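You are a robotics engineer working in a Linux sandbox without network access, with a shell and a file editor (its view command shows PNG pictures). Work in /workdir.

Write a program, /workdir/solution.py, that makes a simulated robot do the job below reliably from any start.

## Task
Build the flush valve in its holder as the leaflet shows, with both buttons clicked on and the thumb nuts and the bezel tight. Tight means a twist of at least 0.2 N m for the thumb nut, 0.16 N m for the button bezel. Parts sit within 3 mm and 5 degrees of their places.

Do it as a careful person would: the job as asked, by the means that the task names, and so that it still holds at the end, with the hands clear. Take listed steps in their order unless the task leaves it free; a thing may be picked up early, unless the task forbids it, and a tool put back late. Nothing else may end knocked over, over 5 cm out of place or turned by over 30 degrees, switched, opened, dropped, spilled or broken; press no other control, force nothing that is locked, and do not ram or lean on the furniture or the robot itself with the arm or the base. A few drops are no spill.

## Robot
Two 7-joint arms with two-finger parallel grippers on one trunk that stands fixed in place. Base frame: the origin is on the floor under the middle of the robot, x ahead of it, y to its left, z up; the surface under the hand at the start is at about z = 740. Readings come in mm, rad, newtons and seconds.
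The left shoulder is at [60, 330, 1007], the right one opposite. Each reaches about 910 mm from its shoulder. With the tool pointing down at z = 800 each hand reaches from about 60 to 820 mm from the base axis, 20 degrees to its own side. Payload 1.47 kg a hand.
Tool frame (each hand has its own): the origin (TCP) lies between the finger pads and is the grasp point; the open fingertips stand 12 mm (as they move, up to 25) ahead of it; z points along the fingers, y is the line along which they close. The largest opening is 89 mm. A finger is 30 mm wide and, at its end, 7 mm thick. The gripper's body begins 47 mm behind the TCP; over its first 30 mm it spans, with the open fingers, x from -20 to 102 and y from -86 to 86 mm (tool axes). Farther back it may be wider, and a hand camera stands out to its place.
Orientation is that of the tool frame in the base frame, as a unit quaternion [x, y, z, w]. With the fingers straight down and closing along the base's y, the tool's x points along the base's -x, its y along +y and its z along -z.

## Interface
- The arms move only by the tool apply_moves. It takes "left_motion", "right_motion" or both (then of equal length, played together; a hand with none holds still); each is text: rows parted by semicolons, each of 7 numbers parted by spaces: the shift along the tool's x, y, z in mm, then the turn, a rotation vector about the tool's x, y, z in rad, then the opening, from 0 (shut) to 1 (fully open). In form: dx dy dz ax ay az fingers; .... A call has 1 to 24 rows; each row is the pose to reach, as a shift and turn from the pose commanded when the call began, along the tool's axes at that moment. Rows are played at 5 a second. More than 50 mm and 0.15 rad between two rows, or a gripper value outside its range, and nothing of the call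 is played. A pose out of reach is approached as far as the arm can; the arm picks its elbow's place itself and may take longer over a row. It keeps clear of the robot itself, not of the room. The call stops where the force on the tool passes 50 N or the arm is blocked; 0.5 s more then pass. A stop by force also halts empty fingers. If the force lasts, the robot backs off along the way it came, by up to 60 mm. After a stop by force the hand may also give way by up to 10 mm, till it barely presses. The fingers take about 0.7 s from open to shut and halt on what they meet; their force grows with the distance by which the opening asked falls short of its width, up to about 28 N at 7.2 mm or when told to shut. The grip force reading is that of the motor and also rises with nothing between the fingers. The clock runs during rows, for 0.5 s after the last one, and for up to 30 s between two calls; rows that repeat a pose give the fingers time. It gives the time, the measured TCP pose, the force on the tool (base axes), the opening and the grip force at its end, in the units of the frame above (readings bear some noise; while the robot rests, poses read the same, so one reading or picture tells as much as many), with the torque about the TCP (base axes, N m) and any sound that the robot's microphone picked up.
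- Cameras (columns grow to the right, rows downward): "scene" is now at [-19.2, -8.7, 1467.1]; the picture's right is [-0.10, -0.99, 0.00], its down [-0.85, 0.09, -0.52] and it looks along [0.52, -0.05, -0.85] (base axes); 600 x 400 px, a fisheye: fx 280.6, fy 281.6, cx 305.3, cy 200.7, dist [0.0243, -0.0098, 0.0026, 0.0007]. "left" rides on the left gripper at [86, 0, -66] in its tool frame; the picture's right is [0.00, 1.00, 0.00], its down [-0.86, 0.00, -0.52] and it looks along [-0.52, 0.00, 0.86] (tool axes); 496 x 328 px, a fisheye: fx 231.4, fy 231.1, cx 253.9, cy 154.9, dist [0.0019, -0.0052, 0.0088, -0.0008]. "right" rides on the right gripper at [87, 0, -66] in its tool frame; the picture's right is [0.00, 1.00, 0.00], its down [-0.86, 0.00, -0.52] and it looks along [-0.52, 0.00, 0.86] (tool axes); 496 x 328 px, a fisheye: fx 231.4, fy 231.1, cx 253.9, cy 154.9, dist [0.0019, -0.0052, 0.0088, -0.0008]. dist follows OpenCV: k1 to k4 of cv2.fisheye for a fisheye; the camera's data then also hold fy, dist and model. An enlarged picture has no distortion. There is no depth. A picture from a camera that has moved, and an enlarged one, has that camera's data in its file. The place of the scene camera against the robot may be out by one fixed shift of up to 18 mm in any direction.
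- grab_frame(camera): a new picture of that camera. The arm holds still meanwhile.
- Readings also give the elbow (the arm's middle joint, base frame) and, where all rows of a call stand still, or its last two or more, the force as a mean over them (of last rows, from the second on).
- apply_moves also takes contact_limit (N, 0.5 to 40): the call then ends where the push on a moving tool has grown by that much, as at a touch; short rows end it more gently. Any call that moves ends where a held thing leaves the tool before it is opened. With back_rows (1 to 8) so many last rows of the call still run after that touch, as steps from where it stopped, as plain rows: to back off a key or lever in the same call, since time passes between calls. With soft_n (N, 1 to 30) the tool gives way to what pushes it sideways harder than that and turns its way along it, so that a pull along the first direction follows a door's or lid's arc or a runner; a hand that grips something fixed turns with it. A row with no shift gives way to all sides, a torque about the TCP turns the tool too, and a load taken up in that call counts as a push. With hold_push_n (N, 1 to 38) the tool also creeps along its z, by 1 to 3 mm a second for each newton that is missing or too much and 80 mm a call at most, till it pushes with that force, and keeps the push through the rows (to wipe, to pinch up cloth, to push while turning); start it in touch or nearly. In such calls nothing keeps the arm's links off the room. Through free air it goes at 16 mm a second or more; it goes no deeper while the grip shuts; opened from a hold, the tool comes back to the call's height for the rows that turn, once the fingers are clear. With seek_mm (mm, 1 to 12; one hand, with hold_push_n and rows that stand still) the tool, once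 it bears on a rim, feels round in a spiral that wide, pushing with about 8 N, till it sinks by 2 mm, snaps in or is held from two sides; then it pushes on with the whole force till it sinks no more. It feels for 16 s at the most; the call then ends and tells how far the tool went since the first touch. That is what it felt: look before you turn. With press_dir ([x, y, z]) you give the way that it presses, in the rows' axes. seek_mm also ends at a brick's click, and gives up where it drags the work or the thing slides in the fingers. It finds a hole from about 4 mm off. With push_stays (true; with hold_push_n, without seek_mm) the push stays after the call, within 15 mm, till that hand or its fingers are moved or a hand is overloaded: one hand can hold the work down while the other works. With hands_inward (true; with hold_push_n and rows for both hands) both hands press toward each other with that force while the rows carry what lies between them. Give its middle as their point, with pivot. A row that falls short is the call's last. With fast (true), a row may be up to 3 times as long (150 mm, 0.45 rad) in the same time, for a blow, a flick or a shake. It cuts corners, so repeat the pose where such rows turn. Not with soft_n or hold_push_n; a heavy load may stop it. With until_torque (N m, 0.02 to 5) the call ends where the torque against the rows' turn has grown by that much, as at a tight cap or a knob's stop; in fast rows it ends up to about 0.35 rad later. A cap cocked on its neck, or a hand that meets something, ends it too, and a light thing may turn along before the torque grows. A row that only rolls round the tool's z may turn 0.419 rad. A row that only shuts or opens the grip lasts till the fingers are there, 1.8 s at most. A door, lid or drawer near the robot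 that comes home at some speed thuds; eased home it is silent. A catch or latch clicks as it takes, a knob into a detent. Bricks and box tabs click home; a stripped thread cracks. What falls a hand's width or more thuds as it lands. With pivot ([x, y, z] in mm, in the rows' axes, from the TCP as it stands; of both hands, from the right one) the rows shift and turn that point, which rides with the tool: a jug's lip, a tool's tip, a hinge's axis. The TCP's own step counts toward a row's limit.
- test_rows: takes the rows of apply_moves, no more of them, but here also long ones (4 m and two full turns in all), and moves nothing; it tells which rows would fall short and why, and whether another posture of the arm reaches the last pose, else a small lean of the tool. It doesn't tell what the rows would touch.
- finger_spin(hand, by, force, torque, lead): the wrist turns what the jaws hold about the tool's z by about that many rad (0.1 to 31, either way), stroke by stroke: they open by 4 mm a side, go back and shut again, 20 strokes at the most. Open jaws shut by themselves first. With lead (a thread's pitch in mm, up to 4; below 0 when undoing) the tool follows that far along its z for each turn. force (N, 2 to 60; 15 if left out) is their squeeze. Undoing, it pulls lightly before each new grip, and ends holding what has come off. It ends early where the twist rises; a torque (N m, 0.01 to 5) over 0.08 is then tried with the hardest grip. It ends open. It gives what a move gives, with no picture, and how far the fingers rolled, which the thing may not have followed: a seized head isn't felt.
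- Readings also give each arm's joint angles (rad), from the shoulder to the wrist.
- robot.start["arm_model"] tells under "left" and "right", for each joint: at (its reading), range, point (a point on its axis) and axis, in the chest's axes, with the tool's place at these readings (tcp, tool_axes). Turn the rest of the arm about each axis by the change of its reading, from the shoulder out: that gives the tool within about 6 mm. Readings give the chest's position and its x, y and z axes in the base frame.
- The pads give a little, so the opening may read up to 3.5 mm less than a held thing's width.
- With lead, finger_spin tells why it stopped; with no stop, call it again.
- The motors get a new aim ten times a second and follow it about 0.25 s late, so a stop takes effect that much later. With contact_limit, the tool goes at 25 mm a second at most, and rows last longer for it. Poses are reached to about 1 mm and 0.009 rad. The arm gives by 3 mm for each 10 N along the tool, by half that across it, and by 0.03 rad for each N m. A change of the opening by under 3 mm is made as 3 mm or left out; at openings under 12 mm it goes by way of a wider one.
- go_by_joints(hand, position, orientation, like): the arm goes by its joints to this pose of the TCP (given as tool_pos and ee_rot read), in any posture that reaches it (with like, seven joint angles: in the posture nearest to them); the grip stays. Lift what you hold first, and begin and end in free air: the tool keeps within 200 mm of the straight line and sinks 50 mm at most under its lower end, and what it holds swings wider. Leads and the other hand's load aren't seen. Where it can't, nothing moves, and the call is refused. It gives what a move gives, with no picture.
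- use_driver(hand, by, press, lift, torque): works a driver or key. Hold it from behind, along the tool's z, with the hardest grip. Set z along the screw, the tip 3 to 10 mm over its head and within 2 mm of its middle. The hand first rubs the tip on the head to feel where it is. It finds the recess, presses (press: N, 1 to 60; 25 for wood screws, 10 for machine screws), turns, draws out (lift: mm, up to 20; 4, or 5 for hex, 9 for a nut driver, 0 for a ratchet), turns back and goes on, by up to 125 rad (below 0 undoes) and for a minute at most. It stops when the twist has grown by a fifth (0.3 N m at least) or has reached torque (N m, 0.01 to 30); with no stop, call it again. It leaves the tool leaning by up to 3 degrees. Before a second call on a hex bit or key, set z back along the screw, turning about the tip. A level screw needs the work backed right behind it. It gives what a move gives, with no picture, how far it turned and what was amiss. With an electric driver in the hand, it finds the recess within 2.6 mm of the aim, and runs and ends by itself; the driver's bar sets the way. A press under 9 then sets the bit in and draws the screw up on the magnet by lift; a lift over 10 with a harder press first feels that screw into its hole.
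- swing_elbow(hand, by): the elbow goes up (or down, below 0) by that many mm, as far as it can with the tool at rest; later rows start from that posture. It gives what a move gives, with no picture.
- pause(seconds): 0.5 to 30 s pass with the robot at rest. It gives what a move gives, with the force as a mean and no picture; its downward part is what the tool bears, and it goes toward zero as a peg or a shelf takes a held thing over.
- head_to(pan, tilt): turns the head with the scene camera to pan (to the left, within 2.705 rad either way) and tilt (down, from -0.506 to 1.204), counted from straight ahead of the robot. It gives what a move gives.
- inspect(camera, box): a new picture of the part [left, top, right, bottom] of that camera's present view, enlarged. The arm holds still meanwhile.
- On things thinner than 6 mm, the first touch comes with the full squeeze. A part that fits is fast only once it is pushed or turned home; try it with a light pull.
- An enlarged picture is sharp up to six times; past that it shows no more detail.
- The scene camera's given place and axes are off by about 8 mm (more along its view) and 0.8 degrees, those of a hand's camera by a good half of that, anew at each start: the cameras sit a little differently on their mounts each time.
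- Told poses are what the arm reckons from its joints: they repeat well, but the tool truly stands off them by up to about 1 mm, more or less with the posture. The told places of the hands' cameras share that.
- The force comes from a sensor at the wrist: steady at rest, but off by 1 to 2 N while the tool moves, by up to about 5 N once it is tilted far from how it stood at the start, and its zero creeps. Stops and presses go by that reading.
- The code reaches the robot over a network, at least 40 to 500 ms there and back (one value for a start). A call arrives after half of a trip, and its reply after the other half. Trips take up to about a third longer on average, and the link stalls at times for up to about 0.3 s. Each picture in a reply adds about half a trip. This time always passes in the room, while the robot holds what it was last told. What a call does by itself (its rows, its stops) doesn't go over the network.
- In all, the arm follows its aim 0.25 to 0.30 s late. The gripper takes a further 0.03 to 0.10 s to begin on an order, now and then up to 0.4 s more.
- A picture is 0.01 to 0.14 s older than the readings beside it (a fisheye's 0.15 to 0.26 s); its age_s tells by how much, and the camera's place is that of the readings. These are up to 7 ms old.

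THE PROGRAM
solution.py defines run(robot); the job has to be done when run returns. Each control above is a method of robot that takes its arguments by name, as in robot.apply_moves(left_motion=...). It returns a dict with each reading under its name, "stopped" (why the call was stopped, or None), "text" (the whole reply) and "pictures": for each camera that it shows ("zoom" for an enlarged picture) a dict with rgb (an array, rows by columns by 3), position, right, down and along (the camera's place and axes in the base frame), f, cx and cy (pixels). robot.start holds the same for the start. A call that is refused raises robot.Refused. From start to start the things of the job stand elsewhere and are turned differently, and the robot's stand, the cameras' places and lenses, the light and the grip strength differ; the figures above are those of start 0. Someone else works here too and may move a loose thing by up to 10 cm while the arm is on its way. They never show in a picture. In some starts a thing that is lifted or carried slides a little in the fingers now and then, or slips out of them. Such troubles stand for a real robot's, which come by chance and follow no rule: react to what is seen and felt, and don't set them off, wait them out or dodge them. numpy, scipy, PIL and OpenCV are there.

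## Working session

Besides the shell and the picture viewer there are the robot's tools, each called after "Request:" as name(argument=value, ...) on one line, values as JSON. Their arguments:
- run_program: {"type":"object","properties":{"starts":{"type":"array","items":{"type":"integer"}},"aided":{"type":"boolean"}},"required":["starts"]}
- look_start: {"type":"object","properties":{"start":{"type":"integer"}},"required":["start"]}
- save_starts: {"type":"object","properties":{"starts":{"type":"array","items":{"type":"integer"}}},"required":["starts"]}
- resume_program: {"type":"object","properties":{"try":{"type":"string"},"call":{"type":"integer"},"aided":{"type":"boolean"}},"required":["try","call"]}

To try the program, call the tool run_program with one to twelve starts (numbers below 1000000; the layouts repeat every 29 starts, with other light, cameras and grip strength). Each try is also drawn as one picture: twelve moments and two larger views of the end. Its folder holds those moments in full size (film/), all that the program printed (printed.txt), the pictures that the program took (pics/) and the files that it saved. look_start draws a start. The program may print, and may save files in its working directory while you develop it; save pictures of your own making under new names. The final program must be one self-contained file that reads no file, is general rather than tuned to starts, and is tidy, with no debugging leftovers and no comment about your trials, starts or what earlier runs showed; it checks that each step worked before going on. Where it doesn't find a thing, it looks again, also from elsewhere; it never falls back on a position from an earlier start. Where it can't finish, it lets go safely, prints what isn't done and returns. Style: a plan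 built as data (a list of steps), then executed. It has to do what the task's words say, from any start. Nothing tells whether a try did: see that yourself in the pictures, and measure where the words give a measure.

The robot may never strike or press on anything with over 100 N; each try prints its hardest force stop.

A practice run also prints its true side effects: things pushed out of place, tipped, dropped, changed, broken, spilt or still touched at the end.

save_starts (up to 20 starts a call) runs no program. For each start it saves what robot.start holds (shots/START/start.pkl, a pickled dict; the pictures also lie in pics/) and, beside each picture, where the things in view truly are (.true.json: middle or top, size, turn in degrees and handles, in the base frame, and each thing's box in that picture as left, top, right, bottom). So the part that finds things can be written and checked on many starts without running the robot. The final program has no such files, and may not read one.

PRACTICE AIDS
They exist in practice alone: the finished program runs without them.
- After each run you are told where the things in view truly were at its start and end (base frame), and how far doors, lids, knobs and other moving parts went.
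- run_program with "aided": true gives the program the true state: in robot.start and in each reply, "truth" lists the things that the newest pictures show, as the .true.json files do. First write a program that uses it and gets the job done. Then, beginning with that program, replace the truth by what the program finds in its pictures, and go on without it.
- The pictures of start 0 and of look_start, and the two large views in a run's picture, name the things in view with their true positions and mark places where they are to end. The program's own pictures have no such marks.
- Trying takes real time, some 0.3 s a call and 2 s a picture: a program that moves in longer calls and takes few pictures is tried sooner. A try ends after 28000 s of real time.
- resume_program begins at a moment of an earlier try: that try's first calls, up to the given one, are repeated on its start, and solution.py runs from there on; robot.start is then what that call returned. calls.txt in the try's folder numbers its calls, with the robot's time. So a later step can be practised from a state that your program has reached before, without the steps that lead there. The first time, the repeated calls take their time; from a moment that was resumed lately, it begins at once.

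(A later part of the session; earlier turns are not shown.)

```bash
cd /workdir; cat dev/src/90_plan*; cat dev/build.py dev/debug.py dev/ed.py dev/st.py dev/sm.py
```

```text
# ---------------------------------------------------------------- the steps

@dataclass(frozen=True)
class Survey:
    name: str

    def do(self, job):
        overview = job.overview()
        job.find_holder(overview)
        job.survey(overview)


@dataclass(frozen=True)
class MakeRoom:
    """Moves aside, while that can still be done, the parts that the growing valve would hem in."""
    name: str
    fits: tuple

    def hemmed_in(self, job):
        future = copy(job.table)
        future.built = dict(future.built)
        for step in self.fits:
            part = future.next_for(step)
            if part and not any(Planner(job.arms, future, part).grips(part, part.shape.hold.low)):
                yield part
            future.swap(part)
            future.built[step] = step.body(future.frame, step.seat)

    def do(self, job):
        for _ in range(4):
            if not any(map(job.shunt, self.hemmed_in(job))):
                break


@dataclass(frozen=True)
class Fit:
    """Puts a part on its host. Heights are those of the part's underside above the table."""
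    name: str
    shape: Shape
    host: Shape = None
    y: float = 0.0
    entry: float = 0.0    # where it first meets what is already built
    seat: float = 0.0     # where it comes to rest
    drop: float = 1.5     # how far above its seat it is let go
    yaw: float = 0.0
    low: float = None     # how far down the fingers reach, if less far than usual
    square: bool = False  # whether the hand has to be upright
    push: float = 0.0     # the force that a push fit takes

    @property
    def place(self):
        return shift(0, self.y, self.seat) @ turn(z=self.yaw)

    @property
    def clear(self):
        """A height at which the fingertips are clear of the part and its host."""
        return max(self.seat + self.shape.height, self.entry) + 15

    def body(self, frame, seat):
        return Body(self.shape, raised(frame @ self.place, seat - self.seat))

    def do(self, job):
        excess = job.check_seat(self, self.seat) if self in job.table.built else None
        if excess is None:
            excess = job.check_seat(self, self.seat, self.bring(job))
        if excess is not None and excess > SEATED:
            excess = job.check_seat(self, self.seat, job.push_down(self, self.seat, self.push or 10))
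        if excess is None or excess > SEATED:
            raise Trouble(f'the {self.shape.name} is not on its seat')

    def bring(self, job):
        for _ in range(4):
            move = job.fetch(self)
            if not move.final:
                job.put_down(move)
                continue
            arm = move.grip.arm
            try:
                self.insert(job, move)
            finally:
                # Even a part that slipped from the fingers may have fallen onto its seat.
                if arm.load is None:
                    job.table.built[self] = self.body(job.table.frame, self.seat)
            job.leave(arm, self)
            return arm
        raise Trouble(f'the {self.shape.name} cannot be brought within reach')

    def line_up(self, job, arm, height):
        """Measures the held part against its host, and brings it right over it."""
        mouth = carry(job.table.frame, [0, self.y, self.entry])
        held = arm.held
        view = arm.view((held.middle + mouth) / 2, max(held.ball[1] + 25, 0.9 * norm(held.middle - mouth), 75))
        held = job.weigh_up(arm, view)
        frame = job.sight(view, self.host, mouth, [held])
        goal = shift(*carry(frame, [0, self.y, self.entry])[:2], TABLE + height) @ turn(z=attitude(frame)[0] + self.yaw)
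        tool = job.tool_for(arm, goal)
        arm.go(raised(tool, 2))
        arm.go(tool)
        return goal

    def lower(self, arm, goal, height, **options):
        return arm.feel(shift(*np.r_[goal[:2, 3], TABLE + height] - carry(arm.aim, arm.load.origin)) @ arm.aim, **options)

    def insert(self, job, move):
        arm, over = move.grip.arm, self.entry + 35 - self.seat - self.drop
        job.travel(arm, arm.drawn_in(raised(move.release, over)))
        self.line_up(job, arm, self.entry + 5)
        job.link.sounds.clear()
        for _ in range(4):
            goal = self.line_up(job, arm, self.entry + 3)
            if self.slide_on(arm, goal):
                break
            arm.go(raised(arm.pose, TABLE + self.entry + 10 - arm.held.origin[2]), step=8)
        else:
            raise Trouble(f'the {self.shape.name} does not go on')
        job.let_go(arm, move.opening)

    def slide_on(self, arm, goal):
        """Lowers the part from just over its host to where it is let go; False if it doesn't get there."""
        end = self.seat + self.drop
        through = self.lower(arm, goal, end)
        if not through and arm.held.origin[2] > TABLE + self.entry - 7:
            arm.press(self.push or 8, rows=3, seek_mm=3, press_dir=(arm.pose[:3, :3].T @ [0, 0, -1]).tolist())
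            if not self.push:
                arm.ease()
                through = self.lower(arm, arm.held.pose, end)
        if not through and self.push:
            arm.shove(self.push)
        return through or arm.held.origin[2] < TABLE + end + 2.5


@dataclass(frozen=True)
class Click:
    """Presses a button home with the shut fingertips."""
    name: str
    fit: Fit
    seat: float

    def do(self, job):
        if self.fit not in job.table.built:
            self.fit.do(job)
        arm = job.push_down(self.fit, self.seat, 38)
        if job.check_seat(self.fit, self.seat, arm) is None or 'snap' not in ' '.join(job.link.sounds):
            raise Trouble(f'the {self.fit.shape.name} has not clicked')


@dataclass(frozen=True)
class Tighten:
    name: str
    fit: Fit
    seat: float
    lead: float
    torque: float

    def do(self, job):
        if self.fit not in job.table.built:
            self.fit.do(job)
        hold = self.fit.shape.hold
        height = self.seat + max(hold.low, 4) + tip_of(hold.width)
        arm, tool = job.hover(self.fit, height, hold.width + 8, range(0, 360, 30))
        if not arm.feel(tool):
            raise Trouble(f'the fingers touched something beside the {self.fit.shape.name}')
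        firm = 0
        for _ in range(9):
            arm.go(shift(*tool[:3, 3] - arm.pose[:3, 3]) @ arm.pose)
            reply = job.link.call('finger_spin', hand=arm.side, by=12.6, lead=self.lead, torque=self.torque)
            arm.aim, arm.asked = arm.pose, arm.opening
            firm = firm + 1 if 'torque asked' in (reply['stopped'] or '') else 0
            if firm == 2:
                break
        job.leave(arm, self.fit)
        excess = job.check_seat(self.fit, self.seat, arm)
        if firm < 2 or excess is None or excess > SEATED:
            raise Trouble(f'the {self.fit.shape.name} is not tight on its seat')


FOOTING = Fit('the base, which is in the holder', BASE)


def make_plan():
    """The leaflet's steps. The holder's +y end is the one that the valve's axis is nearer to."""
    nuts = [Fit('put a thumb nut on its column', NUT, BASE, COLUMN_Y * end, 160.5, 152.5) for end in ENDS]
    large = Fit('put the large button on its rod', LARGE_BUTTON, BRIDGE, VALVE_Y - ROD_Y, 186, 168, yaw=-90,
                square=True)
    small = Fit('put the small button on its rod', SMALL_BUTTON, BRIDGE, VALVE_Y + ROD_Y, 191, 168, drop=8.5, yaw=90,
                low=17, square=True)
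    bezel = Fit('put the bezel over the buttons', BEZEL, BRIDGE, VALVE_Y, 191, 161)
    steps = [
        Fit('push the seal onto its seat', SEAL, BASE, VALVE_Y, 88, 42, drop=0.0, square=True, push=36),
        Fit('put the overflow tube on the seal', TUBE, BASE, VALVE_Y, 88, 46),
        Fit('put the large float on the tube', LARGE_FLOAT, TUBE, VALVE_Y, 144, 52, drop=12, low=15),
        Fit('put the first collar on the tube', COLLAR, TUBE, VALVE_Y, 144, 78),
        Fit('put the small float on the tube', SMALL_FLOAT, TUBE, VALVE_Y, 144, 93),
        Fit('put the second collar on the tube', COLLAR, TUBE, VALVE_Y, 144, 115),
        *(Fit('put a spacer on its column', SPACER, BASE, COLUMN_Y * end, 160.5, 36) for end in ENDS),
        Fit('put the bridge on the columns', BRIDGE, BASE, 0, 160.5, 136),
        *(step for nut in nuts for step in (nut, Tighten('tighten the thumb nut', nut, 145, 1.25, 0.3))),
        *(Fit('put a push rod into the bridge', ROD, BRIDGE, VALVE_Y + ROD_Y * end, 167, 148) for end in ENDS),
        large, Click('click the large button on', large, 167),
        small, Click('click the small button on', small, 167),
        bezel, Tighten('tighten the bezel', bezel, 155, 2.0, 0.25),
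    ]
    fits = tuple(step for step in steps if isinstance(step, Fit))
    return [Survey('find the holder and the parts'), MakeRoom('make room about the holder', fits), *steps]


def carry_out(job, step):
    for _ in range(6):
        try:
            return step.do(job)
        except Trouble as trouble:
            print(f'{step.name}: {trouble}')
            job.recover()
    raise GiveUp('it went wrong too often')


def run(robot):
    plan = make_plan()
    job = Job(robot, Counter([RACK] + [step.shape for step in plan if isinstance(step, Fit)]))
    try:
        while plan:
            carry_out(job, plan[0])
            print('done:', plan.pop(0).name)
    except (GiveUp, Trouble) as reason:
        print(f'stopped: {reason}')
        print('not done:', '; '.join(step.name for step in plan))
    for arm in job.arms:
        job.park(arm)
import sys,glob,pickle,base64,zlib
# build.py [final] | [stop=N] [resume=RUN:STEP]
args=dict(a.split('=') if '=' in a else (a,1) for a in sys.argv[1:])
s=''.join(open(f).read() for f in sorted(glob.glob('/workdir/dev/src/*.py')))
if 'final' not in args:
    d=open('/workdir/dev/debug.py').read()
    if 'stop' in args: d=d.replace('_STOP = None','_STOP = '+args['stop'])
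    if 'resume' in args:
        run,step=args['resume'].split(':'); f=glob.glob(f'/workdir/runs/{run}*/state{int(step):02d}.pkl')[0]; b=open(f,'rb').read()
        print(f,'call',pickle.loads(b)['calls']); d=d.replace('_RESUME = None','_RESUME = %r'%base64.b64encode(zlib.compress(b)))
    s+=d
    if 'extra' in args: s+=open('/workdir/dev/'+args['extra']).read()
compile(s,'solution.py','exec'); open('/workdir/solution.py','w').write(s); print(len(s.split('\n')),'lines')

# ======================= development only =======================
import time as _time, pickle as _pickle, base64 as _b64, traceback as _tb, zlib as _zlib
np.set_printoptions(precision=1, suppress=True, linewidth=200)
_D = dict(job=None, calls=0, t0=_time.time(), truth=[], pic=0, view=None, step='')
def log(*a):
    t = _D['job'].link.readings['time_s'] if _D['job'] else 0
    with open('log.txt', 'a') as f: f.write('%4d %5.0f %s\n' % (_D['calls'], t, ' '.join(str(x) for x in a)))
_print = print
def print(*a):
    log('PRINT', *[str(x)[:200] for x in a])
    if str(a[0]).startswith('stopped'): _print(*a)
def _pz(P): return '%s h%.0f t%.1f' % (P[:3, 3], heading_of(P), tilt_of(P))
def _true(b):
    c = [t for t in _D['truth'] if t['name'] == b.shape.name]
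    if not c: return ''
    t = min(c, key=lambda t: norm(np.array(t['centre']) - b.ball[0]))
    return 'truth %s y%s t%s z%s' % (t['centre'], t['yaw'], t['tilt'], t['foot_top_z'][0])
def _bd(b): return '%s %s rot%s r%.2f' % (b.shape.name, b.origin, untwist(b.pose)[3:], b.rating)
def _save(view, bodies, tag, others=()):
    im = view.rgb.copy()
    for b in bodies:
        for u, v in np.int32(np.rint(view.project(b.edges(view.eye, [*view.screens, *[o for o in others if o is not b]])[0]))):
            if 0 <= u < im.shape[1] and 0 <= v < im.shape[0]: im[v, u] = (255, 0, 255); im[v, min(u + 1, im.shape[1] - 1)] = (255, 0, 255)
    cv2.imwrite('d%04d_%s.jpg' % (_D['calls'], tag.replace(' ', '_')), im[..., ::-1], [1, 88])
def _wrap(cls, name):
    def deco(f):
        old = getattr(cls, name); setattr(cls, name, lambda self, *a, **k: f(old, self, *a, **k))
    return deco
@_wrap(Link, 'call')
def _(old, s, c, **k):
    _D['calls'] += 1
    try: r = old(s, c, **k)
    except Trouble as e: log('   REFUSED', c, e); raise
    if r.get('truth'): _D['truth'] = r['truth']
    side = k.get('hand') or ('left' if 'left_motion' in k else 'right')
    opts = {a: b for a, b in k.items() if 'motion' not in a}
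    odd = [l for l in r['text'].split('\n') if l.startswith(('heard', 'fingers rolled', 'strokes', 'seek', 'felt', 'since')) or 'reach' in l and 'every row' not in l or 'short' in l]
    if c in ('apply_moves', 'finger_spin', 'test_rows') and (r['stopped'] or odd or k.get('hold_push_n', 0) > 1):
        log('   ', c, opts, '|', r.get(side + '_tool_pos'), 'F', r.get(side + '_contact_force'), 'w', r.get(side + '_grip_width'), (r['stopped'] or '').replace('the force on the tool changed by as much as was asked; the commanded pose now lies on the row', 'TOUCH')[:40 if 'contact_limit' in k else 200], [o[:150] for o in odd])
    return r
@_wrap(Arm, 'play')
def _(old, s, poses, **k):
    try: return old(s, poses, **k)
    finally:
        R = s.link.readings
        with open('moves.txt', 'a') as f: f.write('%4d %s n%d aim %s got %s F%s w%.1f/%.1f %s\n' % (_D['calls'], s.side[0], len(poses), _pz(poses[-1]), _pz(s.pose), R[s.side + '_contact_force'], s.opening, s.asked, k or ''))
@_wrap(Arm, 'view')
def _(old, s, *a):
    v = old(s, *a); _D['view'] = v
    with open('v%04d.pkl' % _D['calls'], 'wb') as f:
        _pickle.dump(dict(png=cv2.imencode('.png', v.rgb)[1], told=v.told, camera=v.camera, f=v.focal, c=v.centre, tool=s.pose, w=s.opening, state=_state(), truth=_D['truth']), f)
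    return v
@_wrap(Job, 'find_holder')
def _(old, s, v):
    old(s, v); log('holder', s.table.frame[:3, 3], attitude(s.table.frame), [untwist(a.camera_error) for a in s.arms], untwist(s.head_error))
@_wrap(Job, 'survey')
def _(old, s, v, *a, **k):
    old(s, v, *a, **k); _save(v, s.table.things(), 'survey', s.table.things())
    log('survey', [(b.shape.name, int(b.origin[0]), int(b.origin[1]), round(b.rating, 2)) for b in s.table.loose if b.rating < 0.6], 'missing', [x.name for x in s.table.needed if s.table.missing(x)])
@_wrap(Job, 'search')
def _(old, s, shape, *a): log('SEARCH', shape.name); return old(s, shape, *a)
@_wrap(Job, 'choose')
def _(old, s, part, *a, **k):
    t = _time.time(); m = old(s, part, *a, **k)
    if m is None: log('PRINT no move', part.shape.name); return m
    log('  choose', m.grip.arm.side, _pz(m.grip.tool), 'w%.0f/%.0f' % (m.grip.width, m.grip.opening), '->', _pz(m.release), 'cost %.1f' % m.cost, 'FINAL' if m.final else 'STOP', '%.1fs' % (_time.time() - t)); return m
@_wrap(Job, 'take')
def _(old, s, part, m): log('TAKE', '%s%.0f%s' % (m.grip.arm.side[0].upper(), tilt_of(m.grip.tool), '' if m.final else '>')); return old(s, part, m)
@_wrap(Table, 'refresh')
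def _(old, s, v, wanted=None):
    _D['quiet'] = True; r = old(s, v, wanted); _D['quiet'] = False
    _save(v, s.things(), 'refresh', s.things()); log('  refresh', _bd(r) + ' ' + _true(r) if r else None); return r
@_wrap(Table, 'spot')
def _(old, s, v, b, *a, **k):
    r = old(s, v, b, *a, **k)
    if not _D.get('quiet'): _save(v, [r or b], 'spot'); log('  spot', _bd(r) if r else None)
    return r
@_wrap(Job, 'weigh_up')
def _(old, s, arm, v):
    before = arm.held
    try: r = old(s, arm, v)
    except Trouble: _save(v, [before], 'badheld'); raise
    _D['held'] = r; _save(v, [r], 'held')
    d = np.r_[arm.pose[:3, :3].T @ (r.middle - before.middle), arm.pose[:3, :3].T @ untwist(r.pose @ inv(before.pose))[3:]]
    log('  held', _bd(r), 'd', d, _true(r)); return r
@_wrap(Job, 'sight')
def _(old, s, v, shape, point, screens=()):
    r = old(s, v, shape, point, screens); b = s.table.mounted(shape)[1]; o = [*s.table.things(b), *screens]
    _save(v, [b, *screens], 'sight', o); log('  sight', shape.name, carry(r, carry(inv(s.table.frame), point)), 'yaw %.1f sup %.2f' % (attitude(r)[0], v.support(b, o))); return r
@_wrap(Job, 'check_seat')
def _(old, s, step, seat, arm=None):
    r = old(s, step, seat, arm); b = s.table.built.get(step) or step.body(s.table.frame, seat); b.rating = rate(_D['view'], b, s.table.things(b)); _save(_D['view'], [b], 'seat', s.table.things())
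    log('  seat', None if r is None else round(r, 1), _bd(b), _true(b)); return r
@_wrap(Fit, 'slide_on')
def _(old, s, arm, goal, *a, **k):
    e = arm.held.origin - goal[:3, 3]; r = old(s, arm, goal, *a, **k)
    log('  slide', r, 'err', e, 'bottom', arm.held.origin, 'F', arm.link.readings[arm.side + '_contact_force']); return r
_SHAPES = {v.name: v for v in list(globals().values()) if isinstance(v, Shape) and v is not HOLDER}
def _state():
    j = _D['job']; t = j.table; plan = [FOOTING] + make_plan(); P = lambda b: (b.shape.name, b.pose, b.rating)
    return dict(block=t.block and t.block.pose, built=[(plan.index(k), b.pose) for k, b in t.built.items()], loose=[P(b) for b in t.loose],
                clutter=[c.shape.prisms[0].polygon for c in t.clutter], open=None if t.open is None else (np.packbits(t.open), t.open.shape), needed={k.name: v for k, v in t.needed.items()},
                head=j.head_error, index=_D.get('index'),
                arms=[dict(mount=a.mount, camera_error=a.camera_error, asked=a.asked, gripped=a.gripped, load=a.load and P(a.load), lens=dict(a.lens, rgb=a.lens['rgb'].shape)) for a in j.arms])
def _table(S):
    t = Table(Counter({_SHAPES[k]: v for k, v in S['needed'].items()})); plan = [FOOTING] + make_plan()
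    def B(n, p, r=0): b = Body(_SHAPES[n], p); b.rating = r; return b
    t.block = Body(BLOCK, S['block']); t.built = {plan[i]: Body(plan[i].shape, p) for i, p in S['built']}; t.loose = [B(*x) for x in S['loose']]
    t.clutter = [Body(Shape('clutter', [Prism(p, 0, 270)]), shift(z=TABLE)) for p in S['clutter']]
    t.open = np.unpackbits(S['open'][0])[:np.prod(S['open'][1])].reshape(S['open'][1]) > 0
    return t
_RESUME = None
_STOP = None
_carry_out, _run, _make_plan, _Job = carry_out, run, make_plan, Job.__init__
def _init(self, robot, needed):
    if _RESUME:
        S = _pickle.loads(_zlib.decompress(_b64.b64decode(_RESUME))); _D['skip'] = S['index']; _D['calls'] = S['calls']
        robot.start['pictures'] = {k: dict(a['lens'], rgb=np.zeros(a['lens']['rgb'])) for k, a in zip(('left', 'right'), S['arms'])}
    _Job(self, robot, needed); _D['job'] = self
    if _RESUME:
        self.table = _table(S); self.head_error = S['head']
        for a, d in zip(self.arms, S['arms']): a.mount, a.camera_error, a.asked = d['mount'], d['camera_error'], d['asked']
Job.__init__ = _init
def carry_out(job, step):
    _D['index'] = _D.get('index', -1) + 1
    if _D['index'] < _D.get('skip', 0): return
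    if _STOP is not None and _D['index'] >= _STOP: raise GiveUp('(dev stop)')
    job.link.call('pause', seconds=0.5)
    log('STEP', _D['index'], step.name, 'real %.0f' % (_time.time() - _D['t0']))
    _pickle.dump(dict(_state(), calls=_D['calls']), open('state%02d.pkl' % _D['index'], 'wb'))
    return _carry_out(job, step)
def run(robot):
    try: _run(robot)
    except Exception: log(_tb.format_exc()); _print(_tb.format_exc()[-500:])
    log('END real %.0f' % (_time.time() - _D['t0']))
def sub(f,a,b,n=1):
    s=open(f).read(); assert s.count(a)>=1,(f,a); open(f,'w').write(s.replace(a,b) if n==0 else s.replace(a,b,n))
def between(f,a,b,new):
    s=open(f).read(); i=s.index(a); j=s.index(b,i+1) if b else len(s); open(f,'w').write(s[:i]+new+s[j:])
R='/workdir/dev/src/'
G,S,GR,V,A,T,PL,J,P=[R+n+'.py' for n in ('20_geom','30_shapes','35_gripper','40_vision','50_arm','60_table','70_planner','80_job','90_plan')]; D='/workdir/dev/debug.py'
exec(open('/workdir/dev/env.py').read())
import pickle
_SHAPES = {v.name: v for v in list(globals().values()) if isinstance(v, Shape) and v is not HOLDER}
_src=open('/workdir/dev/debug.py').read(); exec(_src[_src.index('def _table(S):'):_src.index('_RESUME = None')])
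class FakeLink:
    def __init__(s,n=0): s.readings=pickle.load(open(f'/workdir/shots/{n}/start.pkl','rb'))
def load_state(run,i):
    S=pickle.load(open(glob.glob(f'/workdir/runs/{run}*/state{i:02d}.pkl')[0],'rb')); L=FakeLink()
    return _table(S),[Arm(L,'left'),Arm(L,'right')],S
def load_view(run,i):
    D=pickle.load(open(glob.glob(f'/workdir/runs/{run}*/v{i:04d}.pkl')[0],'rb')); T=D['told']
    v=View(dict(rgb=cv2.imdecode(D['png'],1),f=D['f'],cx=D['c'][0],cy=D['c'][1],position=T[:3,3],right=T[:3,0],down=T[:3,1],along=T[:3,2]),inv(T)@D['camera'],[Body(fingers(round(D['w'])),D['tool'])])
    return v,(_table(D['state']) if D['state']['open'] else None),D
import sys,glob,re
# compact story of runs: one line per step
for d in sorted(sum((glob.glob(f'/workdir/runs/{a}*/') for a in sys.argv[1:]),[])):
    print('==',d.split('/')[-2]); line=''
    for l in open(d+'log.txt'):
        t=l[11:].strip(); n=l[:4].strip()
        if t.startswith('STEP'): print(line) if line else 0; line='%s@%s:'%(t.split()[1],n)
        elif t.startswith('choose'): last=t
        elif t.startswith('slide'): line+=' ok' if 'True' in t else ' STUCK(%s)'%n
        elif t.startswith('TAKE'): line+=' '+t[5:]
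        elif 'seek_mm' in t: line+=' seek'
        elif t.startswith('seat'): line+=' s'+t.split()[1]+'/'+re.search(r' r([-\d.]+)',t).group(1)[1:]
        elif t.startswith('held'):
            r=float(re.search(r' r([-\d.]+)',t).group(1)); dd=[abs(float(x)) for x in re.search(r' d \[(.*?)\]',t).group(1).split()]
            if r<0.65 or max(dd)>3: line+=' held(%s r%.2f d%.0f)'%(n,r,max(dd))
        elif t.startswith('finger_spin'): line+=' spin'+('!' if 'torque asked' in t else '')
        elif 'heard' in t: line+=' '+re.search(r"heard[^']*",t).group(0)[7:30]
        elif t.startswith('SEARCH'): line+=' SEARCH(%s)'%n
        elif t.startswith('REFUSED'): line+=' REFUSED(%s)'%n
        elif t.startswith('PRINT') and not t.startswith(('PRINT done','PRINT not done')): line+=' [%s %s]'%(n,t.split(': ')[-1][:60])
        elif t.startswith('Traceback'): line+=' CRASH'
        elif t.startswith('END'): line+=' '+t
    print(line)
```

```bash
cd /workdir; ls runs; python dev/sm.py 030 | tr '\n' '|' | sed 's/|==/\n==/g' | cut -c1-2600; cat dev/env.py dev/pic.py
```

```text
002_start1
003_start0
004_start0
005_start0
006_start0
007_start0
008_start0
009_start0
010_start0
011_start0
012_start0
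013_start0
014_start0
015_start0
016_start0
017_start0
018_start0
019_start0
020_start0
021_start17
021_start18
021_start9
022_start1
022_start10
022_start12
022_start13
022_start16
022_start2
022_start3
022_start5
022_start7
023_start5
024_start0
024_start2
025_start0
026_start0
027_start0
027_start2
028_start0
029_start0
029_start2
030_start1
030_start13
030_start3
030_start4
030_start5
030_start9
== 030_start1|0@1:|1@44:|2@45: L0 seek ok s0.1/.95|3@81: L15 [91 the overflow tube has moved] L0 ok s-0.0/.89|4@129: L0 ok s1.6/.92|5@164: L0 STUCK(193) held(196 r0.94 d12) ok s1.0/.90|6@205: L0 ok s1.3/.90|7@239: L0 ok s0.8/.77|8@274: L0 ok s-0.9/.89|9@310: R0 STUCK(342) STUCK(350) ok s-0.3/.86|10@363: L0 ok s-0.0/.90|11@399: L0 seek ok s0.9/.91|12@435: s1.1/.93 spin spin spin spin! spin! s0.8/.93|13@457: R0 seek ok s-0.2/.90|14@495: s0.4/.87 spin spin spin spin! spin! s0.9/.90|15@517: L0 held(541 r0.95 d12) held(545 r0.95 d4) STUCK(548) seek STUCK(557) seek STUCK(566) seek STUCK(575) [576 the push rod does not go on] L0 [602 the fingers did not close on the push rod as they should] L0 [619 the fingers did not close on the push rod as they should] L0 [636 the fingers did not close on the push rod as they should] L0 [653 the fingers did not close on the push rod as they should] L0 [670 the fingers did not close on the push rod as they should] [671 it went wrong too often] END real 2864
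== 030_start13|0@1:|1@44:|2@45: L0 seek ok s0.4/.93|3@84: L0 ok s-0.1/.69|4@118: L0 ok s1.6/.88|5@153: R15 ok s1.0/.43|6@190: R0 ok s0.9/.84|7@224: L0 [236 the float collar has moved] L0 ok s-0.1/.83|8@274: R0 ok s-0.5/.87|9@312: R15 ok s-0.5/.93|10@348: L0 ok s-0.3/.89|11@383: R0 seek ok s-0.3/.98|12@422: s0.6/.92 spin spin spin spin! spin! s0.8/.93|13@444: R0 seek ok s0.4/.94|14@480: s2.6/.81 spin spin spin spin! spin! s2.4/.52|15@502: R0 held(527 r0.94 d4) seek ok s0.7/.00|16@538: R0 held(559 r0.94 d3) seek ok s-0.5/.99|17@574: R-20> [588 the large flush button has moved] R-20> [602 the large flush button has moved] R-20> [616 the large flush button has moved] R0 ok s-0.1/.96|18@671: s0.6/.74 snap s0.8/.79|19@688: R0> L60> [747 the left arm fell short of a pose] [751 the left arm fell short of a pose] [755 the left arm fell short of a pose] [759 the left arm fell short of a pose] R0 ok s0.9/.80|20@796: s4.1/.94 snap s3.7/.93|21@813: R0 ok s1.0/.47|22@846: s0.5/.49 spin spin! spin! s1.1/.84 END real 3214
== 030_start3|0@1:|1@45:|2@46: L0 seek ok s-0.1/.97|3@82: L0 ok s-0.3/.88|4@117: L0 ok s1.3/.95|5@152: R0 ok s1.9/.83|6@189: L0 ok s1.2/.75|7@225: L0 ok s0.9/.89|8@259: L0 ok s-1.3/.83|9@295: R15 STUCK(327) STUCK(335) STUCK(343) STUCK(351) [352 the column spacer does not go on] L0 STUCK(394) STUCK(402) STUCK(410) STUCK(418) [419 the column spacer does not go on] L0 STUCK(459) STUCK(467) ok s-1.1/.82|10@480: L0 ok s0.1/.93|11@513: L0 seek ok s1.3/.59|12@549: s-0.1/.97 spin spin spin spin! spin! s-0.0/.95|13@571: R0 seek ok s0.7/.86|14@609: s1.3/.88 spin spin spin! spin! s3.1/.83|15@629: L0 held(653 r0.93 d4) seek ok s0.2/.00|16@668: L0 held(689 r0.85 d5) held(693 r0.95 d5) STUCK(696) STUCK(702) STUCK(708) STUCK(714) [715 the push rod does not go on] L0 [738 the push rod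 has moved] L0 [755 the fingers did not close on the push rod as they should] L0 [772 the fingers did not close on the push rod as they should] L0 [789 the fingers did not close on the push rod as they should] L0 [806 the fingers did not close on the push rod as they should] [807 it went wrong too often] END real 3049
== 030_start4|0@1:|1@44: [44 PRINT no move large flush button]|2@45: L0 seek ok s0.3/.96|3@81: L0 ok s-0.4/.93|4@115: L0 ok s1.5/.99|5@151: L0 ok s0.8/.98|6@186: R0 ok s0.6/.82|7@223: L0 [235 the float collar has moved] R0 ok s0.5/.87|8@276: R15 ok s0.5/.93|9@312: R0 ok s-0.3/.91|10@348: R0 ok s-0.3/.94|11@382: L0 seek ok s2.3/.94|12@421: s2.0/.92 spin spin! spin! s2.1/.88|13@439: R0 seek ok s2.8/.87|14@478: s3.1/.89 spin spin spin spin! spin! s1.8/.98|15@500: R0 held(521 r0.94 d3) held(525 r0.89 d4) seek ok s0.6/.00|16@536: R0 held(557 r0.89 d3) seek ok s0.7/.97|17@572: [572 PRINT no move large flush button] [577 PRINT no move large flush button] R0> [603 PRINT no move large flush button] [608 PRINT no move large flush button] [608 no hand has a way to take the large flush button] [609 PRINT no move large flush button] [613 PRINT no move large flush button] [613 no hand has a way to take the large flush button] [614 PRINT no move large flush button] [618 PRINT no move large flush button] [618 no hand has a way to take the large flush button] [619 PRINT no move large flush button] [623 PRINT no move large flush button] [623 no hand has a way to take the large flush button] [624 PRINT no move large flush button] [628 PRINT no move large flush button] [628 no hand has a way to take the large flush button] [629 PRINT no move large flush button] [633 PRINT no move large flush button] [633 no hand has a way to take the large flush button] [634 it went wrong too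 often] END real 2519
== 030_start5|0@1:|1@45:|2@46: L0 thud [65 the valve seal has slipped out of the fingers] sNone/.19 SEARCH(75) L0 seek ok s0.3/.96|3@121: L0 ok s-0.0/.93|4@155: L0 ok s2.6/.94|5@190: L15 STUCK(221) STUCK(227) STUCK(233) STUCK(240) [241 the float collar does not go on] held(246 r0.78 d4) [248 the left arm was stopped on its way] END real 494
== 030_start9|0@1:|1@44: L15>|2@71: L0 seek ok s-0.3/.91|3@108: L0 ok s0.0/.95|4@142: L0 ok s1.3/.95|5@177: L0 seek ok s0.4/.83|6@214: L15 seek ok s0.7/.92|7@251: L15 [265 the float collar has moved] L15 [279 the float collar has moved] L15 seek ok s1.3/.89|8@316: L15 ok s0.0/.85|9@352: R15 [377 the right arm fell short of a pose] R15 [411 the right arm fell short of a pose] R15 [444 the right arm fell short of a pose] R15 [477 the right arm fell short of a pose] R15 [510 the right arm fell short of a pose] R15 [543 the right arm fell short of a pose] [552 it went wrong too often] END real 1108|
import glob,sys,time
sys.path.insert(0,'/workdir/dev')
for _f in sorted(glob.glob('/workdir/dev/src/*.py')): exec(compile(open(_f).read(),_f,'exec'))
np.set_printoptions(precision=2,suppress=True,linewidth=170)
def draw(view,bodies,scale=1.0,others=(),col=(255,0,255),im=None):
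    if im is None: im=cv2.resize(view.rgb,None,fx=scale,fy=scale,interpolation=cv2.INTER_CUBIC)
    for b in bodies:
        P,_=b.edges(view.eye,[*view.screens,*[o for o in others if o is not b]])
        for u,v in (view.project(P)+.5)*scale-.5:
            u,v=int(round(u)),int(round(v))
            if 0<=u<im.shape[1]-1 and 0<=v<im.shape[0]-1: im[v:v+1+(scale>1.5),u:u+1+(scale>1.5)]=col
    return im
def show(ims,cols=None,size=None,name='/tmp/t.png'):
    if size: ims=[cv2.resize(i,None,fx=size/max(i.shape[:2]),fy=size/max(i.shape[:2]),interpolation=cv2.INTER_AREA) for i in ims]
    H=max(i.shape[0] for i in ims); W=max(i.shape[1] for i in ims); cols=cols or len(ims)
    ims=[np.pad(i,((0,H-i.shape[0]),(0,W-i.shape[1]),(0,0))) for i in ims]
    while len(ims)%cols: ims.append(ims[0]*0)
    cv2.imwrite(name,np.vstack([np.hstack(ims[i:i+cols]) for i in range(0,len(ims),cols)])[...,::-1])
def quat_pose(p,R):
    T=shift(*p); T[:3,:3]=R; return T
def yaw_of(T): return np.degrees(np.arctan2(T[1,0],T[0,0]))
STARTS=(1,2,3,5,7,9,10,12,13,16,17,18)
def all_truth(D):
    T={}
    for d in D:
        for t in d['truth']: T[(t['name'],tuple(t['centre']))]=t
    return list(T.values())
def holder_xy(T): return np.mean([t['centre'][:2] for t in T if 'rod' in t['name']],0)+[30,285]
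exec(open('/workdir/dev/env.py').read())
# pic.py RUN n1 n2 ... [size=N] : overlays side by side
size=330; fs=[]; run=None; cols=None
for a in sys.argv[1:]:
    if a.startswith('size='): size=int(a[5:])
    elif a.startswith('cols='): cols=int(a[5:])
    elif 'start' in a: run=a
    else: fs.append(sorted(glob.glob(f'/workdir/runs/{run}/d{int(a):04d}_*.jpg'))[-1])
show([cv2.imread(f)[...,::-1] for f in fs],size=size,cols=cols); print([f.split('/')[-1] for f in fs])
```

```bash
cd /workdir; awk '$1>=352 && $1<=385' runs/030_start9/log.txt | cut -c1-230; echo; awk '$1>=372 && $1<=385' runs/030_start9/moves.txt | cut -c1-200; sed -n '374,380p' runs/030_start9/calls.txt | cut -c1-300; ls runs/030_start9 | head -20
```

```text
 352   544 STEP 9 put a spacer on its column real 825
 353   544   choose right [ 728.  -125.5  850.5] h15 t15.0 w26/40 -> [691.6  75.5 888. ] h29 t15.0 cost 3.6 FINAL 0.6s
 358   555   refresh column spacer [ 731.6 -125.   740. ] rot[-0. -0.  0.] r0.80 truth [731.0, -125.0, 790.0] y-145.0 t0 z740.0
 359   555   choose right [ 728.1 -125.9  850.5] h15 t15.0 w26/40 -> [691.6  75.5 888. ] h29 t15.0 cost 3.6 FINAL 1.1s
 359   555 TAKE R15
 363   561   spot column spacer [ 731.5 -124.8  740. ] rot[-0. -0.  0.] r0.84
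 367   566   spot column spacer [ 731.5 -124.8  740. ] rot[-0. -0.  0.] r0.80
 375   577   held column spacer [672.1  62.7 935.8] rot[ 0.3 -0.6 14.1] r0.93 d [-0.8  0.2 -0.2 -0.   0.3  0. ] truth [672.0, 63.0, 986.0] y-131.0 t0 z936.0
 375   577   sight valve base [694.8  77.3 900.5] yaw -0.2 sup 0.74
 376   579     apply_moves {} | [680.0, 68.4, 1030.5] F [-0.6, -0.4, -0.1] w 25.2  ['right hand out of reach, approached as far as the arm can: row 2 (row 2: the arm is stretched; short by 21.0 mm and 0.0 rad)']
 377   580     apply_moves {} | [681.2, 67.6, 1029.8] F [-1.0, -0.5, 0.2] w 25.2  ['right hand out of reach, approached as far as the arm can: row 1 (row 1: the arm is stretched; short by 18.0 mm and 0.0 rad)']
 377   580 PRINT put a spacer on its column: the right arm fell short of a pose
 383   586   held column spacer [761.1 -67.3 789.5] rot[-0.  -0.4 -0.9] r0.84 d [-0.8 -0.7  1.7 -0.1  0.3  0. ] truth [762.0, -67.0, 842.0] y-146.0 t0 z791.0

 372 r n4 aim [ 727.8 -125.2 1046. ] h15 t14.9 got [ 727.  -125.3 1046. ] h15 t15.0 F[-0.3, -0.6, 0.0] w25.2/18.0 
 373 r n7 aim [ 668.9   60.9 1046. ] h29 t15.0 got [ 668.7   61.4 1045.7] h29 t15.3 F[-0.5, -0.9, 0.0] w25.2/18.0 
 376 r n2 aim [ 694.    75.6 1017.7] h29 t14.7 got [ 680.    68.4 1030.5] h29 t14.7 F[-0.6, -0.4, -0.1] w25.2/18.0 
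 377 r n1 aim [ 694.    75.6 1017.7] h29 t14.7 got [ 681.2   67.6 1029.8] h29 t14.9 F[-1.0, -0.5, 0.2] w25.2/18.0 
 378 r n2 aim [ 668.6   59.5 1050.2] h29 t14.9 got [ 668.8   60.2 1048.9] h29 t14.6 F[-0.7, -0.1, -0.3] w25.2/18.0 
 380 r n1 aim [ 666.3   58.6 1048.9] h29 t14.6 got [ 666.7   59.2 1048.5] h29 t14.6 F[-0.5, -0.8, 0.1] w25.2/18.0 
 381 r n9 aim [758.3 -67.4 901.2] h14 t14.7 got [758.7 -68.1 901.1] h14 t14.7 F[-0.9, -0.5, -0.3] w25.2/18.0 
 384 r n2 aim [759.2 -68.  861.1] h14 t14.3 got [759.7 -67.9 861.7] h14 t14.6 F[-0.6, -0.6, 0.4] w25.2/18.0 
 385 r n7 aim [759.2 -68.  852.1] h14 t14.3 got [759.3 -67.5 852.7] h14 t14.5 F[-0.6, -0.4, -0.1] w25.2/18.0 {'contact_limit': 4}
374 577.0 s pause
375 577.2 s inspect
376 578.6 s apply_moves
377 579.6 s apply_moves
378 580.8 s apply_moves
379 581.1 s test_rows
380 582.1 s apply_moves
calls.txt
d0043_survey.jpg
d0049_refresh.jpg
d0054_spot.jpg
d0058_spot.jpg
d0066_held.jpg
d0076_refresh.jpg
d0081_spot.jpg
d0085_spot.jpg
d0093_held.jpg
d0093_sight.jpg
d0097_held.jpg
d0097_sight.jpg
d0107_seat.jpg
d0113_refresh.jpg
d0118_spot.jpg
d0122_spot.jpg
d0130_held.jpg
d0130_sight.jpg
d0134_held.jpg
```

```bash
cd /workdir; awk '$1>=715 && $1<=765' runs/030_start13/log.txt | cut -c1-230; echo; awk '$1>=738 && $1<=765' runs/030_start13/moves.txt | cut -c1-200
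```

```text
 715  1222     test_rows {} | None F None w None  ['left hand would fall short: row 4, 5, 6, 7, 8, 9, 10 (row 4: the arm would meet the other arm; short by 46.0 mm and 0.262 rad; no clear posture reache']
 718  1228   choose left [446.   -5.3 768. ] h240 t60.0 w41/55 -> [436.1 -41.2 772.4] h270 t-30.0 cost 7.0 STOP 4.9s
 722  1236   refresh small flush button [428.2 -31.5 749. ] rot[-46.8  80.9  46.8] r0.80 truth [435.0, -21.0, 749.0] y151.0 t90 z738.0
 723  1236     test_rows {} | None F None w None  ['left hand would fall short: row 6, 7 (row 6: joint 1 at its end (1 is at the shoulder); short by 6.0 mm and 0.227 rad; another posture of the arm reac']
 724  1236   choose left [443.9  -4.3 768. ] h240 t60.0 w41/55 -> [436.1  33.8 772.4] h270 t-30.0 cost 7.0 STOP 0.7s
 724  1236 TAKE L60>
 728  1240   spot small flush button [427.9 -31.2 749. ] rot[-45.9  81.3  45.9] r0.82
 732  1244   spot small flush button [428.2 -31.1 749. ] rot[-46.2  81.1  46.2] r0.95
 740  1254   held small flush button [436.8  53.3 790.3] rot[ 0.6 -0.7 89.4] r0.98 d [ 0.1 -0.8  0.5  0.3 -1.1  0.7] truth [438.0, 53.0, 802.0] y-95.0 t1 z789.0
 745  1260     test_rows {} | None F None w None  ['right hand would fall short: row 2, 3, 4, 5, 6, 7 (row 2: the arm would meet the other arm; short by 87.0 mm and 0.314 rad; another posture of the arm']
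 746  1261     apply_moves {} | [436.6, 36.0, 1035.5] F [0.2, 0.0, 0.5] w 55.2  ['left hand out of reach, approached as far as the arm can: row 6 (row 6: joint 1 at its end (1 is at the shoulder); short by 25.0 mm and 0.0 rad)']
 747  1262     apply_moves {} | [435.6, 37.5, 1045.2] F [0.3, 0.5, 0.4] w 55.2  ['left hand out of reach, approached as far as the arm can: row 1 (row 1: joint 1 at its end (1 is at the shoulder); short by 22.0 mm and 0.0 rad)']
 747  1262 PRINT put the small button on its rod: the left arm fell short of a pose
 749  1263     test_rows {} | None F None w None  ['right hand would fall short: row 2, 3, 4, 5, 6, 7 (row 2: the arm would meet the other arm; short by 25.0 mm and 0.087 rad; another posture of the arm']
 750  1264     apply_moves {} | [437.3, 38.8, 1050.6] F [0.3, 0.5, 0.5] w 55.2  ['left hand out of reach, approached as far as the arm can: row 1 (row 1: joint 1 at its end (1 is at the shoulder); short by 24.0 mm and 0.0 rad)']
 751  1265     apply_moves {} | [436.2, 40.5, 1061.8] F [0.3, 0.4, 0.4] w 55.2  ['left hand out of reach, approached as far as the arm can: row 1 (row 1: joint 1 at its end (1 is at the shoulder); short by 13.0 mm and 0.0 rad)']
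 751  1265 PRINT put the small button on its rod: the left arm fell short of a pose
 753  1266     test_rows {} | None F None w None  ['right hand would fall short: row 2, 3, 4, 5, 6, 7 (row 2: the arm would meet the other arm; short by 10.0 mm and 0.035 rad; another posture of the arm']
 754  1266     apply_moves {} | [437.5, 42.4, 1068.2] F [0.0, 0.3, 0.7] w 55.2  ['left hand out of reach, approached as far as the arm can: row 1 (row 1: joint 1 at its end (1 is at the shoulder); short by 31.0 mm and 0.0 rad)']
 755  1267     apply_moves {} | [438.0, 43.3, 1073.8] F [0.3, 0.5, 0.5] w 55.2  ['left hand out of reach, approached as far as the arm can: row 1 (row 1: joint 1 at its end (1 is at the shoulder); short by 26.0 mm and 0.0 rad)']
 755  1267 PRINT put the small button on its rod: the left arm fell short of a pose
 757  1268     test_rows {} | None F None w None  ['right hand would fall short: row 3, 4, 5, 6, 7 (row 3: the arm would meet the other arm; short by 165.0 mm and 0.593 rad; another posture of the arm r']
 758  1269     apply_moves {} | [439.3, 44.7, 1079.4] F [0.6, 0.1, 0.3] w 55.2  ['left hand out of reach, approached as far as the arm can: row 1 (row 1: joint 1 at its end (1 is at the shoulder); short by 20.0 mm and 0.0 rad)']
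 759  1270     apply_moves {} | [439.1, 46.6, 1088.7] F [0.6, 0.4, 0.6] w 55.2  ['left hand out of reach, approached as far as the arm can: row 1 (row 1: joint 1 at its end (1 is at the shoulder); short by 11.0 mm and 0.0 rad)']
 759  1270 PRINT put the small button on its rod: the left arm fell short of a pose
 761  1271     test_rows {} | None F None w None  ['right hand would fall short: row 3, 4, 5, 6, 7 (row 3: the arm would meet the other arm; short by 156.0 mm and 0.559 rad; another posture of the arm r']
 762  1272     apply_moves {} | [439.9, 47.9, 1094.5] F [0.2, 0.9, 0.2] w 55.2  ['left hand out of reach, approached as far as the arm can: row 1 (row 1: joint 1 at its end (1 is at the shoulder); short by 5.0 mm and 0.017 rad)']
 764  1276   choose right [436.2  46.4 780.8] h90 t0.0 w41/55 -> [597.8 -43.2 957.3] h90 t0.0 cost 4.0 FINAL 4.0s

 738 l n16 aim [436.2  33.9 822.5] h-90 t-30.1 got [436.2  34.  822.3] h-90 t-29.8 F[0.3, 0.6, 0.5] w41.2/33.1 
 741 l n2 aim [435.6  34.1 781.3] h-89 t-29.0 got [434.9  34.  781.5] h-89 t-29.2 F[0.3, 0.5, 0.5] w41.2/33.1 
 742 l n7 aim [435.6  34.1 772.3] h-89 t-29.0 got [435.7  34.3 773. ] h-89 t-29.2 F[0.1, 0.8, 3.5] w41.2/33.1 {'contact_limit': 4}
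 743 l n1 aim [435.6  34.2 772.5] h-89 t-29.0 got [435.4  34.7 771.8] h-89 t-28.6 F[0.6, 0.2, 0.7] w55.2/55.1 
 744 l n3 aim [435.4  34.7 821.8] h-89 t-28.6 got [435.3  34.8 822.3] h-89 t-28.7 F[0.3, 0.3, 0.4] w55.2/55.1 
 746 l n7 aim [ 435.3   34.8 1100. ] h-89 t-28.7 got [ 436.6   36.  1035.5] h-89 t-28.3 F[0.2, 0.0, 0.5] w55.2/55.1 
 747 l n2 aim [ 435.3   34.8 1100. ] h-89 t-28.7 got [ 435.6   37.5 1045.2] h-89 t-28.4 F[0.3, 0.5, 0.4] w55.2/55.1 
 748 l n1 aim [ 435.6   37.5 1050.2] h-89 t-28.4 got [ 437.2   38.8 1050.4] h-89 t-27.9 F[0.5, 0.1, 0.6] w55.2/55.1 
 750 l n2 aim [ 437.2   38.8 1100. ] h-89 t-27.9 got [ 437.3   38.8 1050.6] h-89 t-27.9 F[0.3, 0.5, 0.5] w55.2/55.1 
 751 l n2 aim [ 437.2   38.8 1100. ] h-89 t-27.9 got [ 436.2   40.5 1061.8] h-89 t-27.8 F[0.3, 0.4, 0.4] w55.2/55.1 
 752 l n1 aim [ 436.2   40.5 1066.8] h-89 t-27.8 got [ 437.5   42.5 1067.9] h-88 t-27.3 F[0.4, 0.7, 0.4] w55.2/55.1 
 754 l n1 aim [ 437.5   42.5 1100. ] h-88 t-27.3 got [ 437.5   42.4 1068.2] h-88 t-27.3 F[0.0, 0.3, 0.7] w55.2/55.1 
 755 l n1 aim [ 437.5   42.5 1100. ] h-88 t-27.3 got [ 438.    43.3 1073.8] h-88 t-27.4 F[0.3, 0.5, 0.5] w55.2/55.1 
 756 l n1 aim [ 438.    43.3 1078.8] h-88 t-27.4 got [ 439.3   44.6 1079.5] h-88 t-26.8 F[0.6, 0.2, 0.4] w55.2/55.1 
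 758 l n1 aim [ 439.3   44.6 1100. ] h-88 t-26.8 got [ 439.3   44.7 1079.4] h-88 t-26.8 F[0.6, 0.1, 0.3] w55.2/55.1 
 759 l n1 aim [ 439.3   44.6 1100. ] h-88 t-26.8 got [ 439.1   46.6 1088.7] h-88 t-26.6 F[0.6, 0.4, 0.6] w55.2/55.1 
 760 l n1 aim [ 439.1   46.6 1093.7] h-88 t-26.6 got [ 439.9   47.8 1094.6] h-88 t-26.2 F[0.1, 0.0, 0.7] w55.2/55.1 
 762 l n1 aim [ 439.9   47.8 1100. ] h-88 t-26.2 got [ 439.9   47.9 1094.5] h-88 t-26.2 F[0.2, 0.9, 0.2] w55.2/55.1 
 763 l n18 aim [ 300.  400. 1100.] h16 t0.0 got [ 298.4  400.2 1100.9] h17 t0.0 F[0.4, 0.4, 0.5] w55.2/55.1 
 765 r n22 aim [436.2  46.4 900.8] h90 t0.0 got [435.7  46.1 898.8] h90 t-0.3 F[0.6, -1.3, -0.1] w88.8/88.7 
```

```bash
cd /workdir; for x in "1 81 92" "13 224 237" "13 574 589" "4 223 236" "9 251 280"; do set -- $x; echo "== $1"; awk -v a=$2 -v b=$3 '$1>=a && $1<=b' runs/030_start$1/log.txt | grep -v test_rows | cut -c1-200; done
```

```text
== 1
  81   150 STEP 3 put the overflow tube on the seal real 191
  82   150   choose left [779.6 193.2 841.9] h-30 t15.0 w28/42 -> [592.4 102.  890. ] h-45 t15.0 cost 2.1 FINAL 0.5s
  86   155   refresh overflow tube [781.9 192.1 739.4] rot[0. 0. 0.] r0.92 truth [783.0, 192.0, 789.0] y77.0 t0 z740.0
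  87   155   choose left [779.4 193.6 841.9] h-30 t15.0 w28/42 -> [592.4 102.  890. ] h-45 t15.0 cost 2.1 FINAL 0.6s
  87   155 TAKE L15
  91   160   spot None
  91   160 PRINT put the overflow tube on the seal: the overflow tube has moved
== 13
 224   299 STEP 7 put the second collar on the tube real 392
 228   304   choose left [610.7 240.8 767.1] h15 t0.0 w38/52 -> [594.5 -49.5 883.6] h30 t-0.0 cost 3.0 FINAL 4.7s
 231   309   refresh float collar [611.1 240.8 740. ] rot[-0. -0.  0.] r0.96 truth [611.0, 241.0, 747.0] y16.0 t0 z740.0
 232   309   choose left [611.1 240.8 767.1] h15 t0.0 w38/52 -> [594.5 -49.5 883.6] h30 t-0.0 cost 3.0 FINAL 1.3s
 232   309 TAKE L0
 236   314   spot None
 236   314 PRINT put the second collar on the tube: the float collar has moved
== 13
 574  1074 STEP 17 put the large button on its rod real 2376
 575  1074   choose right [ 593.5 -193.8  775.7] h-89 t0.0 w42/56 -> [597.9 -50.5 945.2] h90 t0.0 cost 5.9 FINAL 0.2s
 579  1082   refresh large flush button [ 592.3 -183.   740. ] rot[-0.  0. 92.] r0.83 truth [592.0, -186.0, 752.0] y92.0 t0 z740.0
 580  1082   choose right [ 592.8 -197.8  775.1] h-88 t-20.0 w42/56 -> [436.1  -7.4 776.1] h90 t-20.0 cost 5.7 STOP 0.6s
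 580  1082 TAKE R-20>
 584  1087   spot large flush button [ 591.8 -182.9  740. ] rot[ 0. -0. 91.] r1.00
 588  1091   spot None
 588  1091 PRINT put the large button on its rod: the large flush button has moved
== 4
 223   317 STEP 7 put the second collar on the tube real 402
 227   322   choose left [439.1 287.6 767.1] h-15 t0.0 w38/52 -> [594.8  51.2 883.6] h-45 t0.0 cost 2.3 FINAL 4.8s
 230   326   refresh float collar [439.2 288.8 740. ] rot[0. 0. 0.] r0.99 truth [439.0, 288.0, 747.0] y-69.0 t0 z740.0
 231   326   choose left [439.2 288.8 767.1] h-15 t0.0 w38/52 -> [594.8  51.2 883.6] h-45 t0.0 cost 2.3 FINAL 0.8s
 231   326 TAKE L0
 235   330   spot None
 235   330 PRINT put the second collar on the tube: the float collar has moved
== 9
 251   405 STEP 7 put the second collar on the tube real 563
 252   405   choose left [ 557.6 -239.   769.2] h-45 t15.0 w38/52 -> [691.  150.7 885.7] h-16 t15.0 cost 4.8 FINAL 1.1s
 256   411   refresh float collar [ 561.2 -242.2  740. ] rot[  0.   0. -45.] r0.92 truth [560.0, -242.0, 747.0] y89.0 t0 z740.0
 257   411   choose left [ 558.5 -239.5  769.2] h-45 t15.0 w38/52 -> [691.  150.7 885.7] h-16 t15.0 cost 4.8 FINAL 1.0s
 257   411 TAKE L15
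 261   417   spot float collar [ 560.6 -241.9  740. ] rot[  0.   0. -45.] r1.00
 265   423   spot float collar [ 560.6 -242.2  740. ] rot[ 0. -0. -0.] r0.99
 265   423 PRINT put the second collar on the tube: the float collar has moved
 267   426   choose left [ 558.  -239.3  769.2] h-45 t15.0 w38/52 -> [691.  150.7 885.7] h-16 t15.0 cost 4.8 FINAL 0.7s
 270   429   refresh float collar [ 560.7 -242.1  740. ] rot[ -0.   0. -45.] r0.92 truth [560.0, -242.0, 747.0] y89.0 t0 z740.0
 271   429   choose left [ 558.1 -239.4  769.2] h-45 t15.0 w38/52 -> [691.  150.7 885.7] h-16 t15.0 cost 4.8 FINAL 0.9s
 271   429 TAKE L15
 275   434   spot float collar [ 560.6 -241.9  740. ] rot[  0.   0. -45.] r1.00
 279   439   spot float collar [ 560.3 -242.   740. ] rot[ 0.  0. -0.] r1.00
 279   439 PRINT put the second collar on the tube: the float collar has moved
```

```bash
cd /workdir; python dev/pic.py 030_start13 579 584 588 size=420
```

```text
['d0579_refresh.jpg', 'd0584_spot.jpg', 'd0588_spot.jpg']
```

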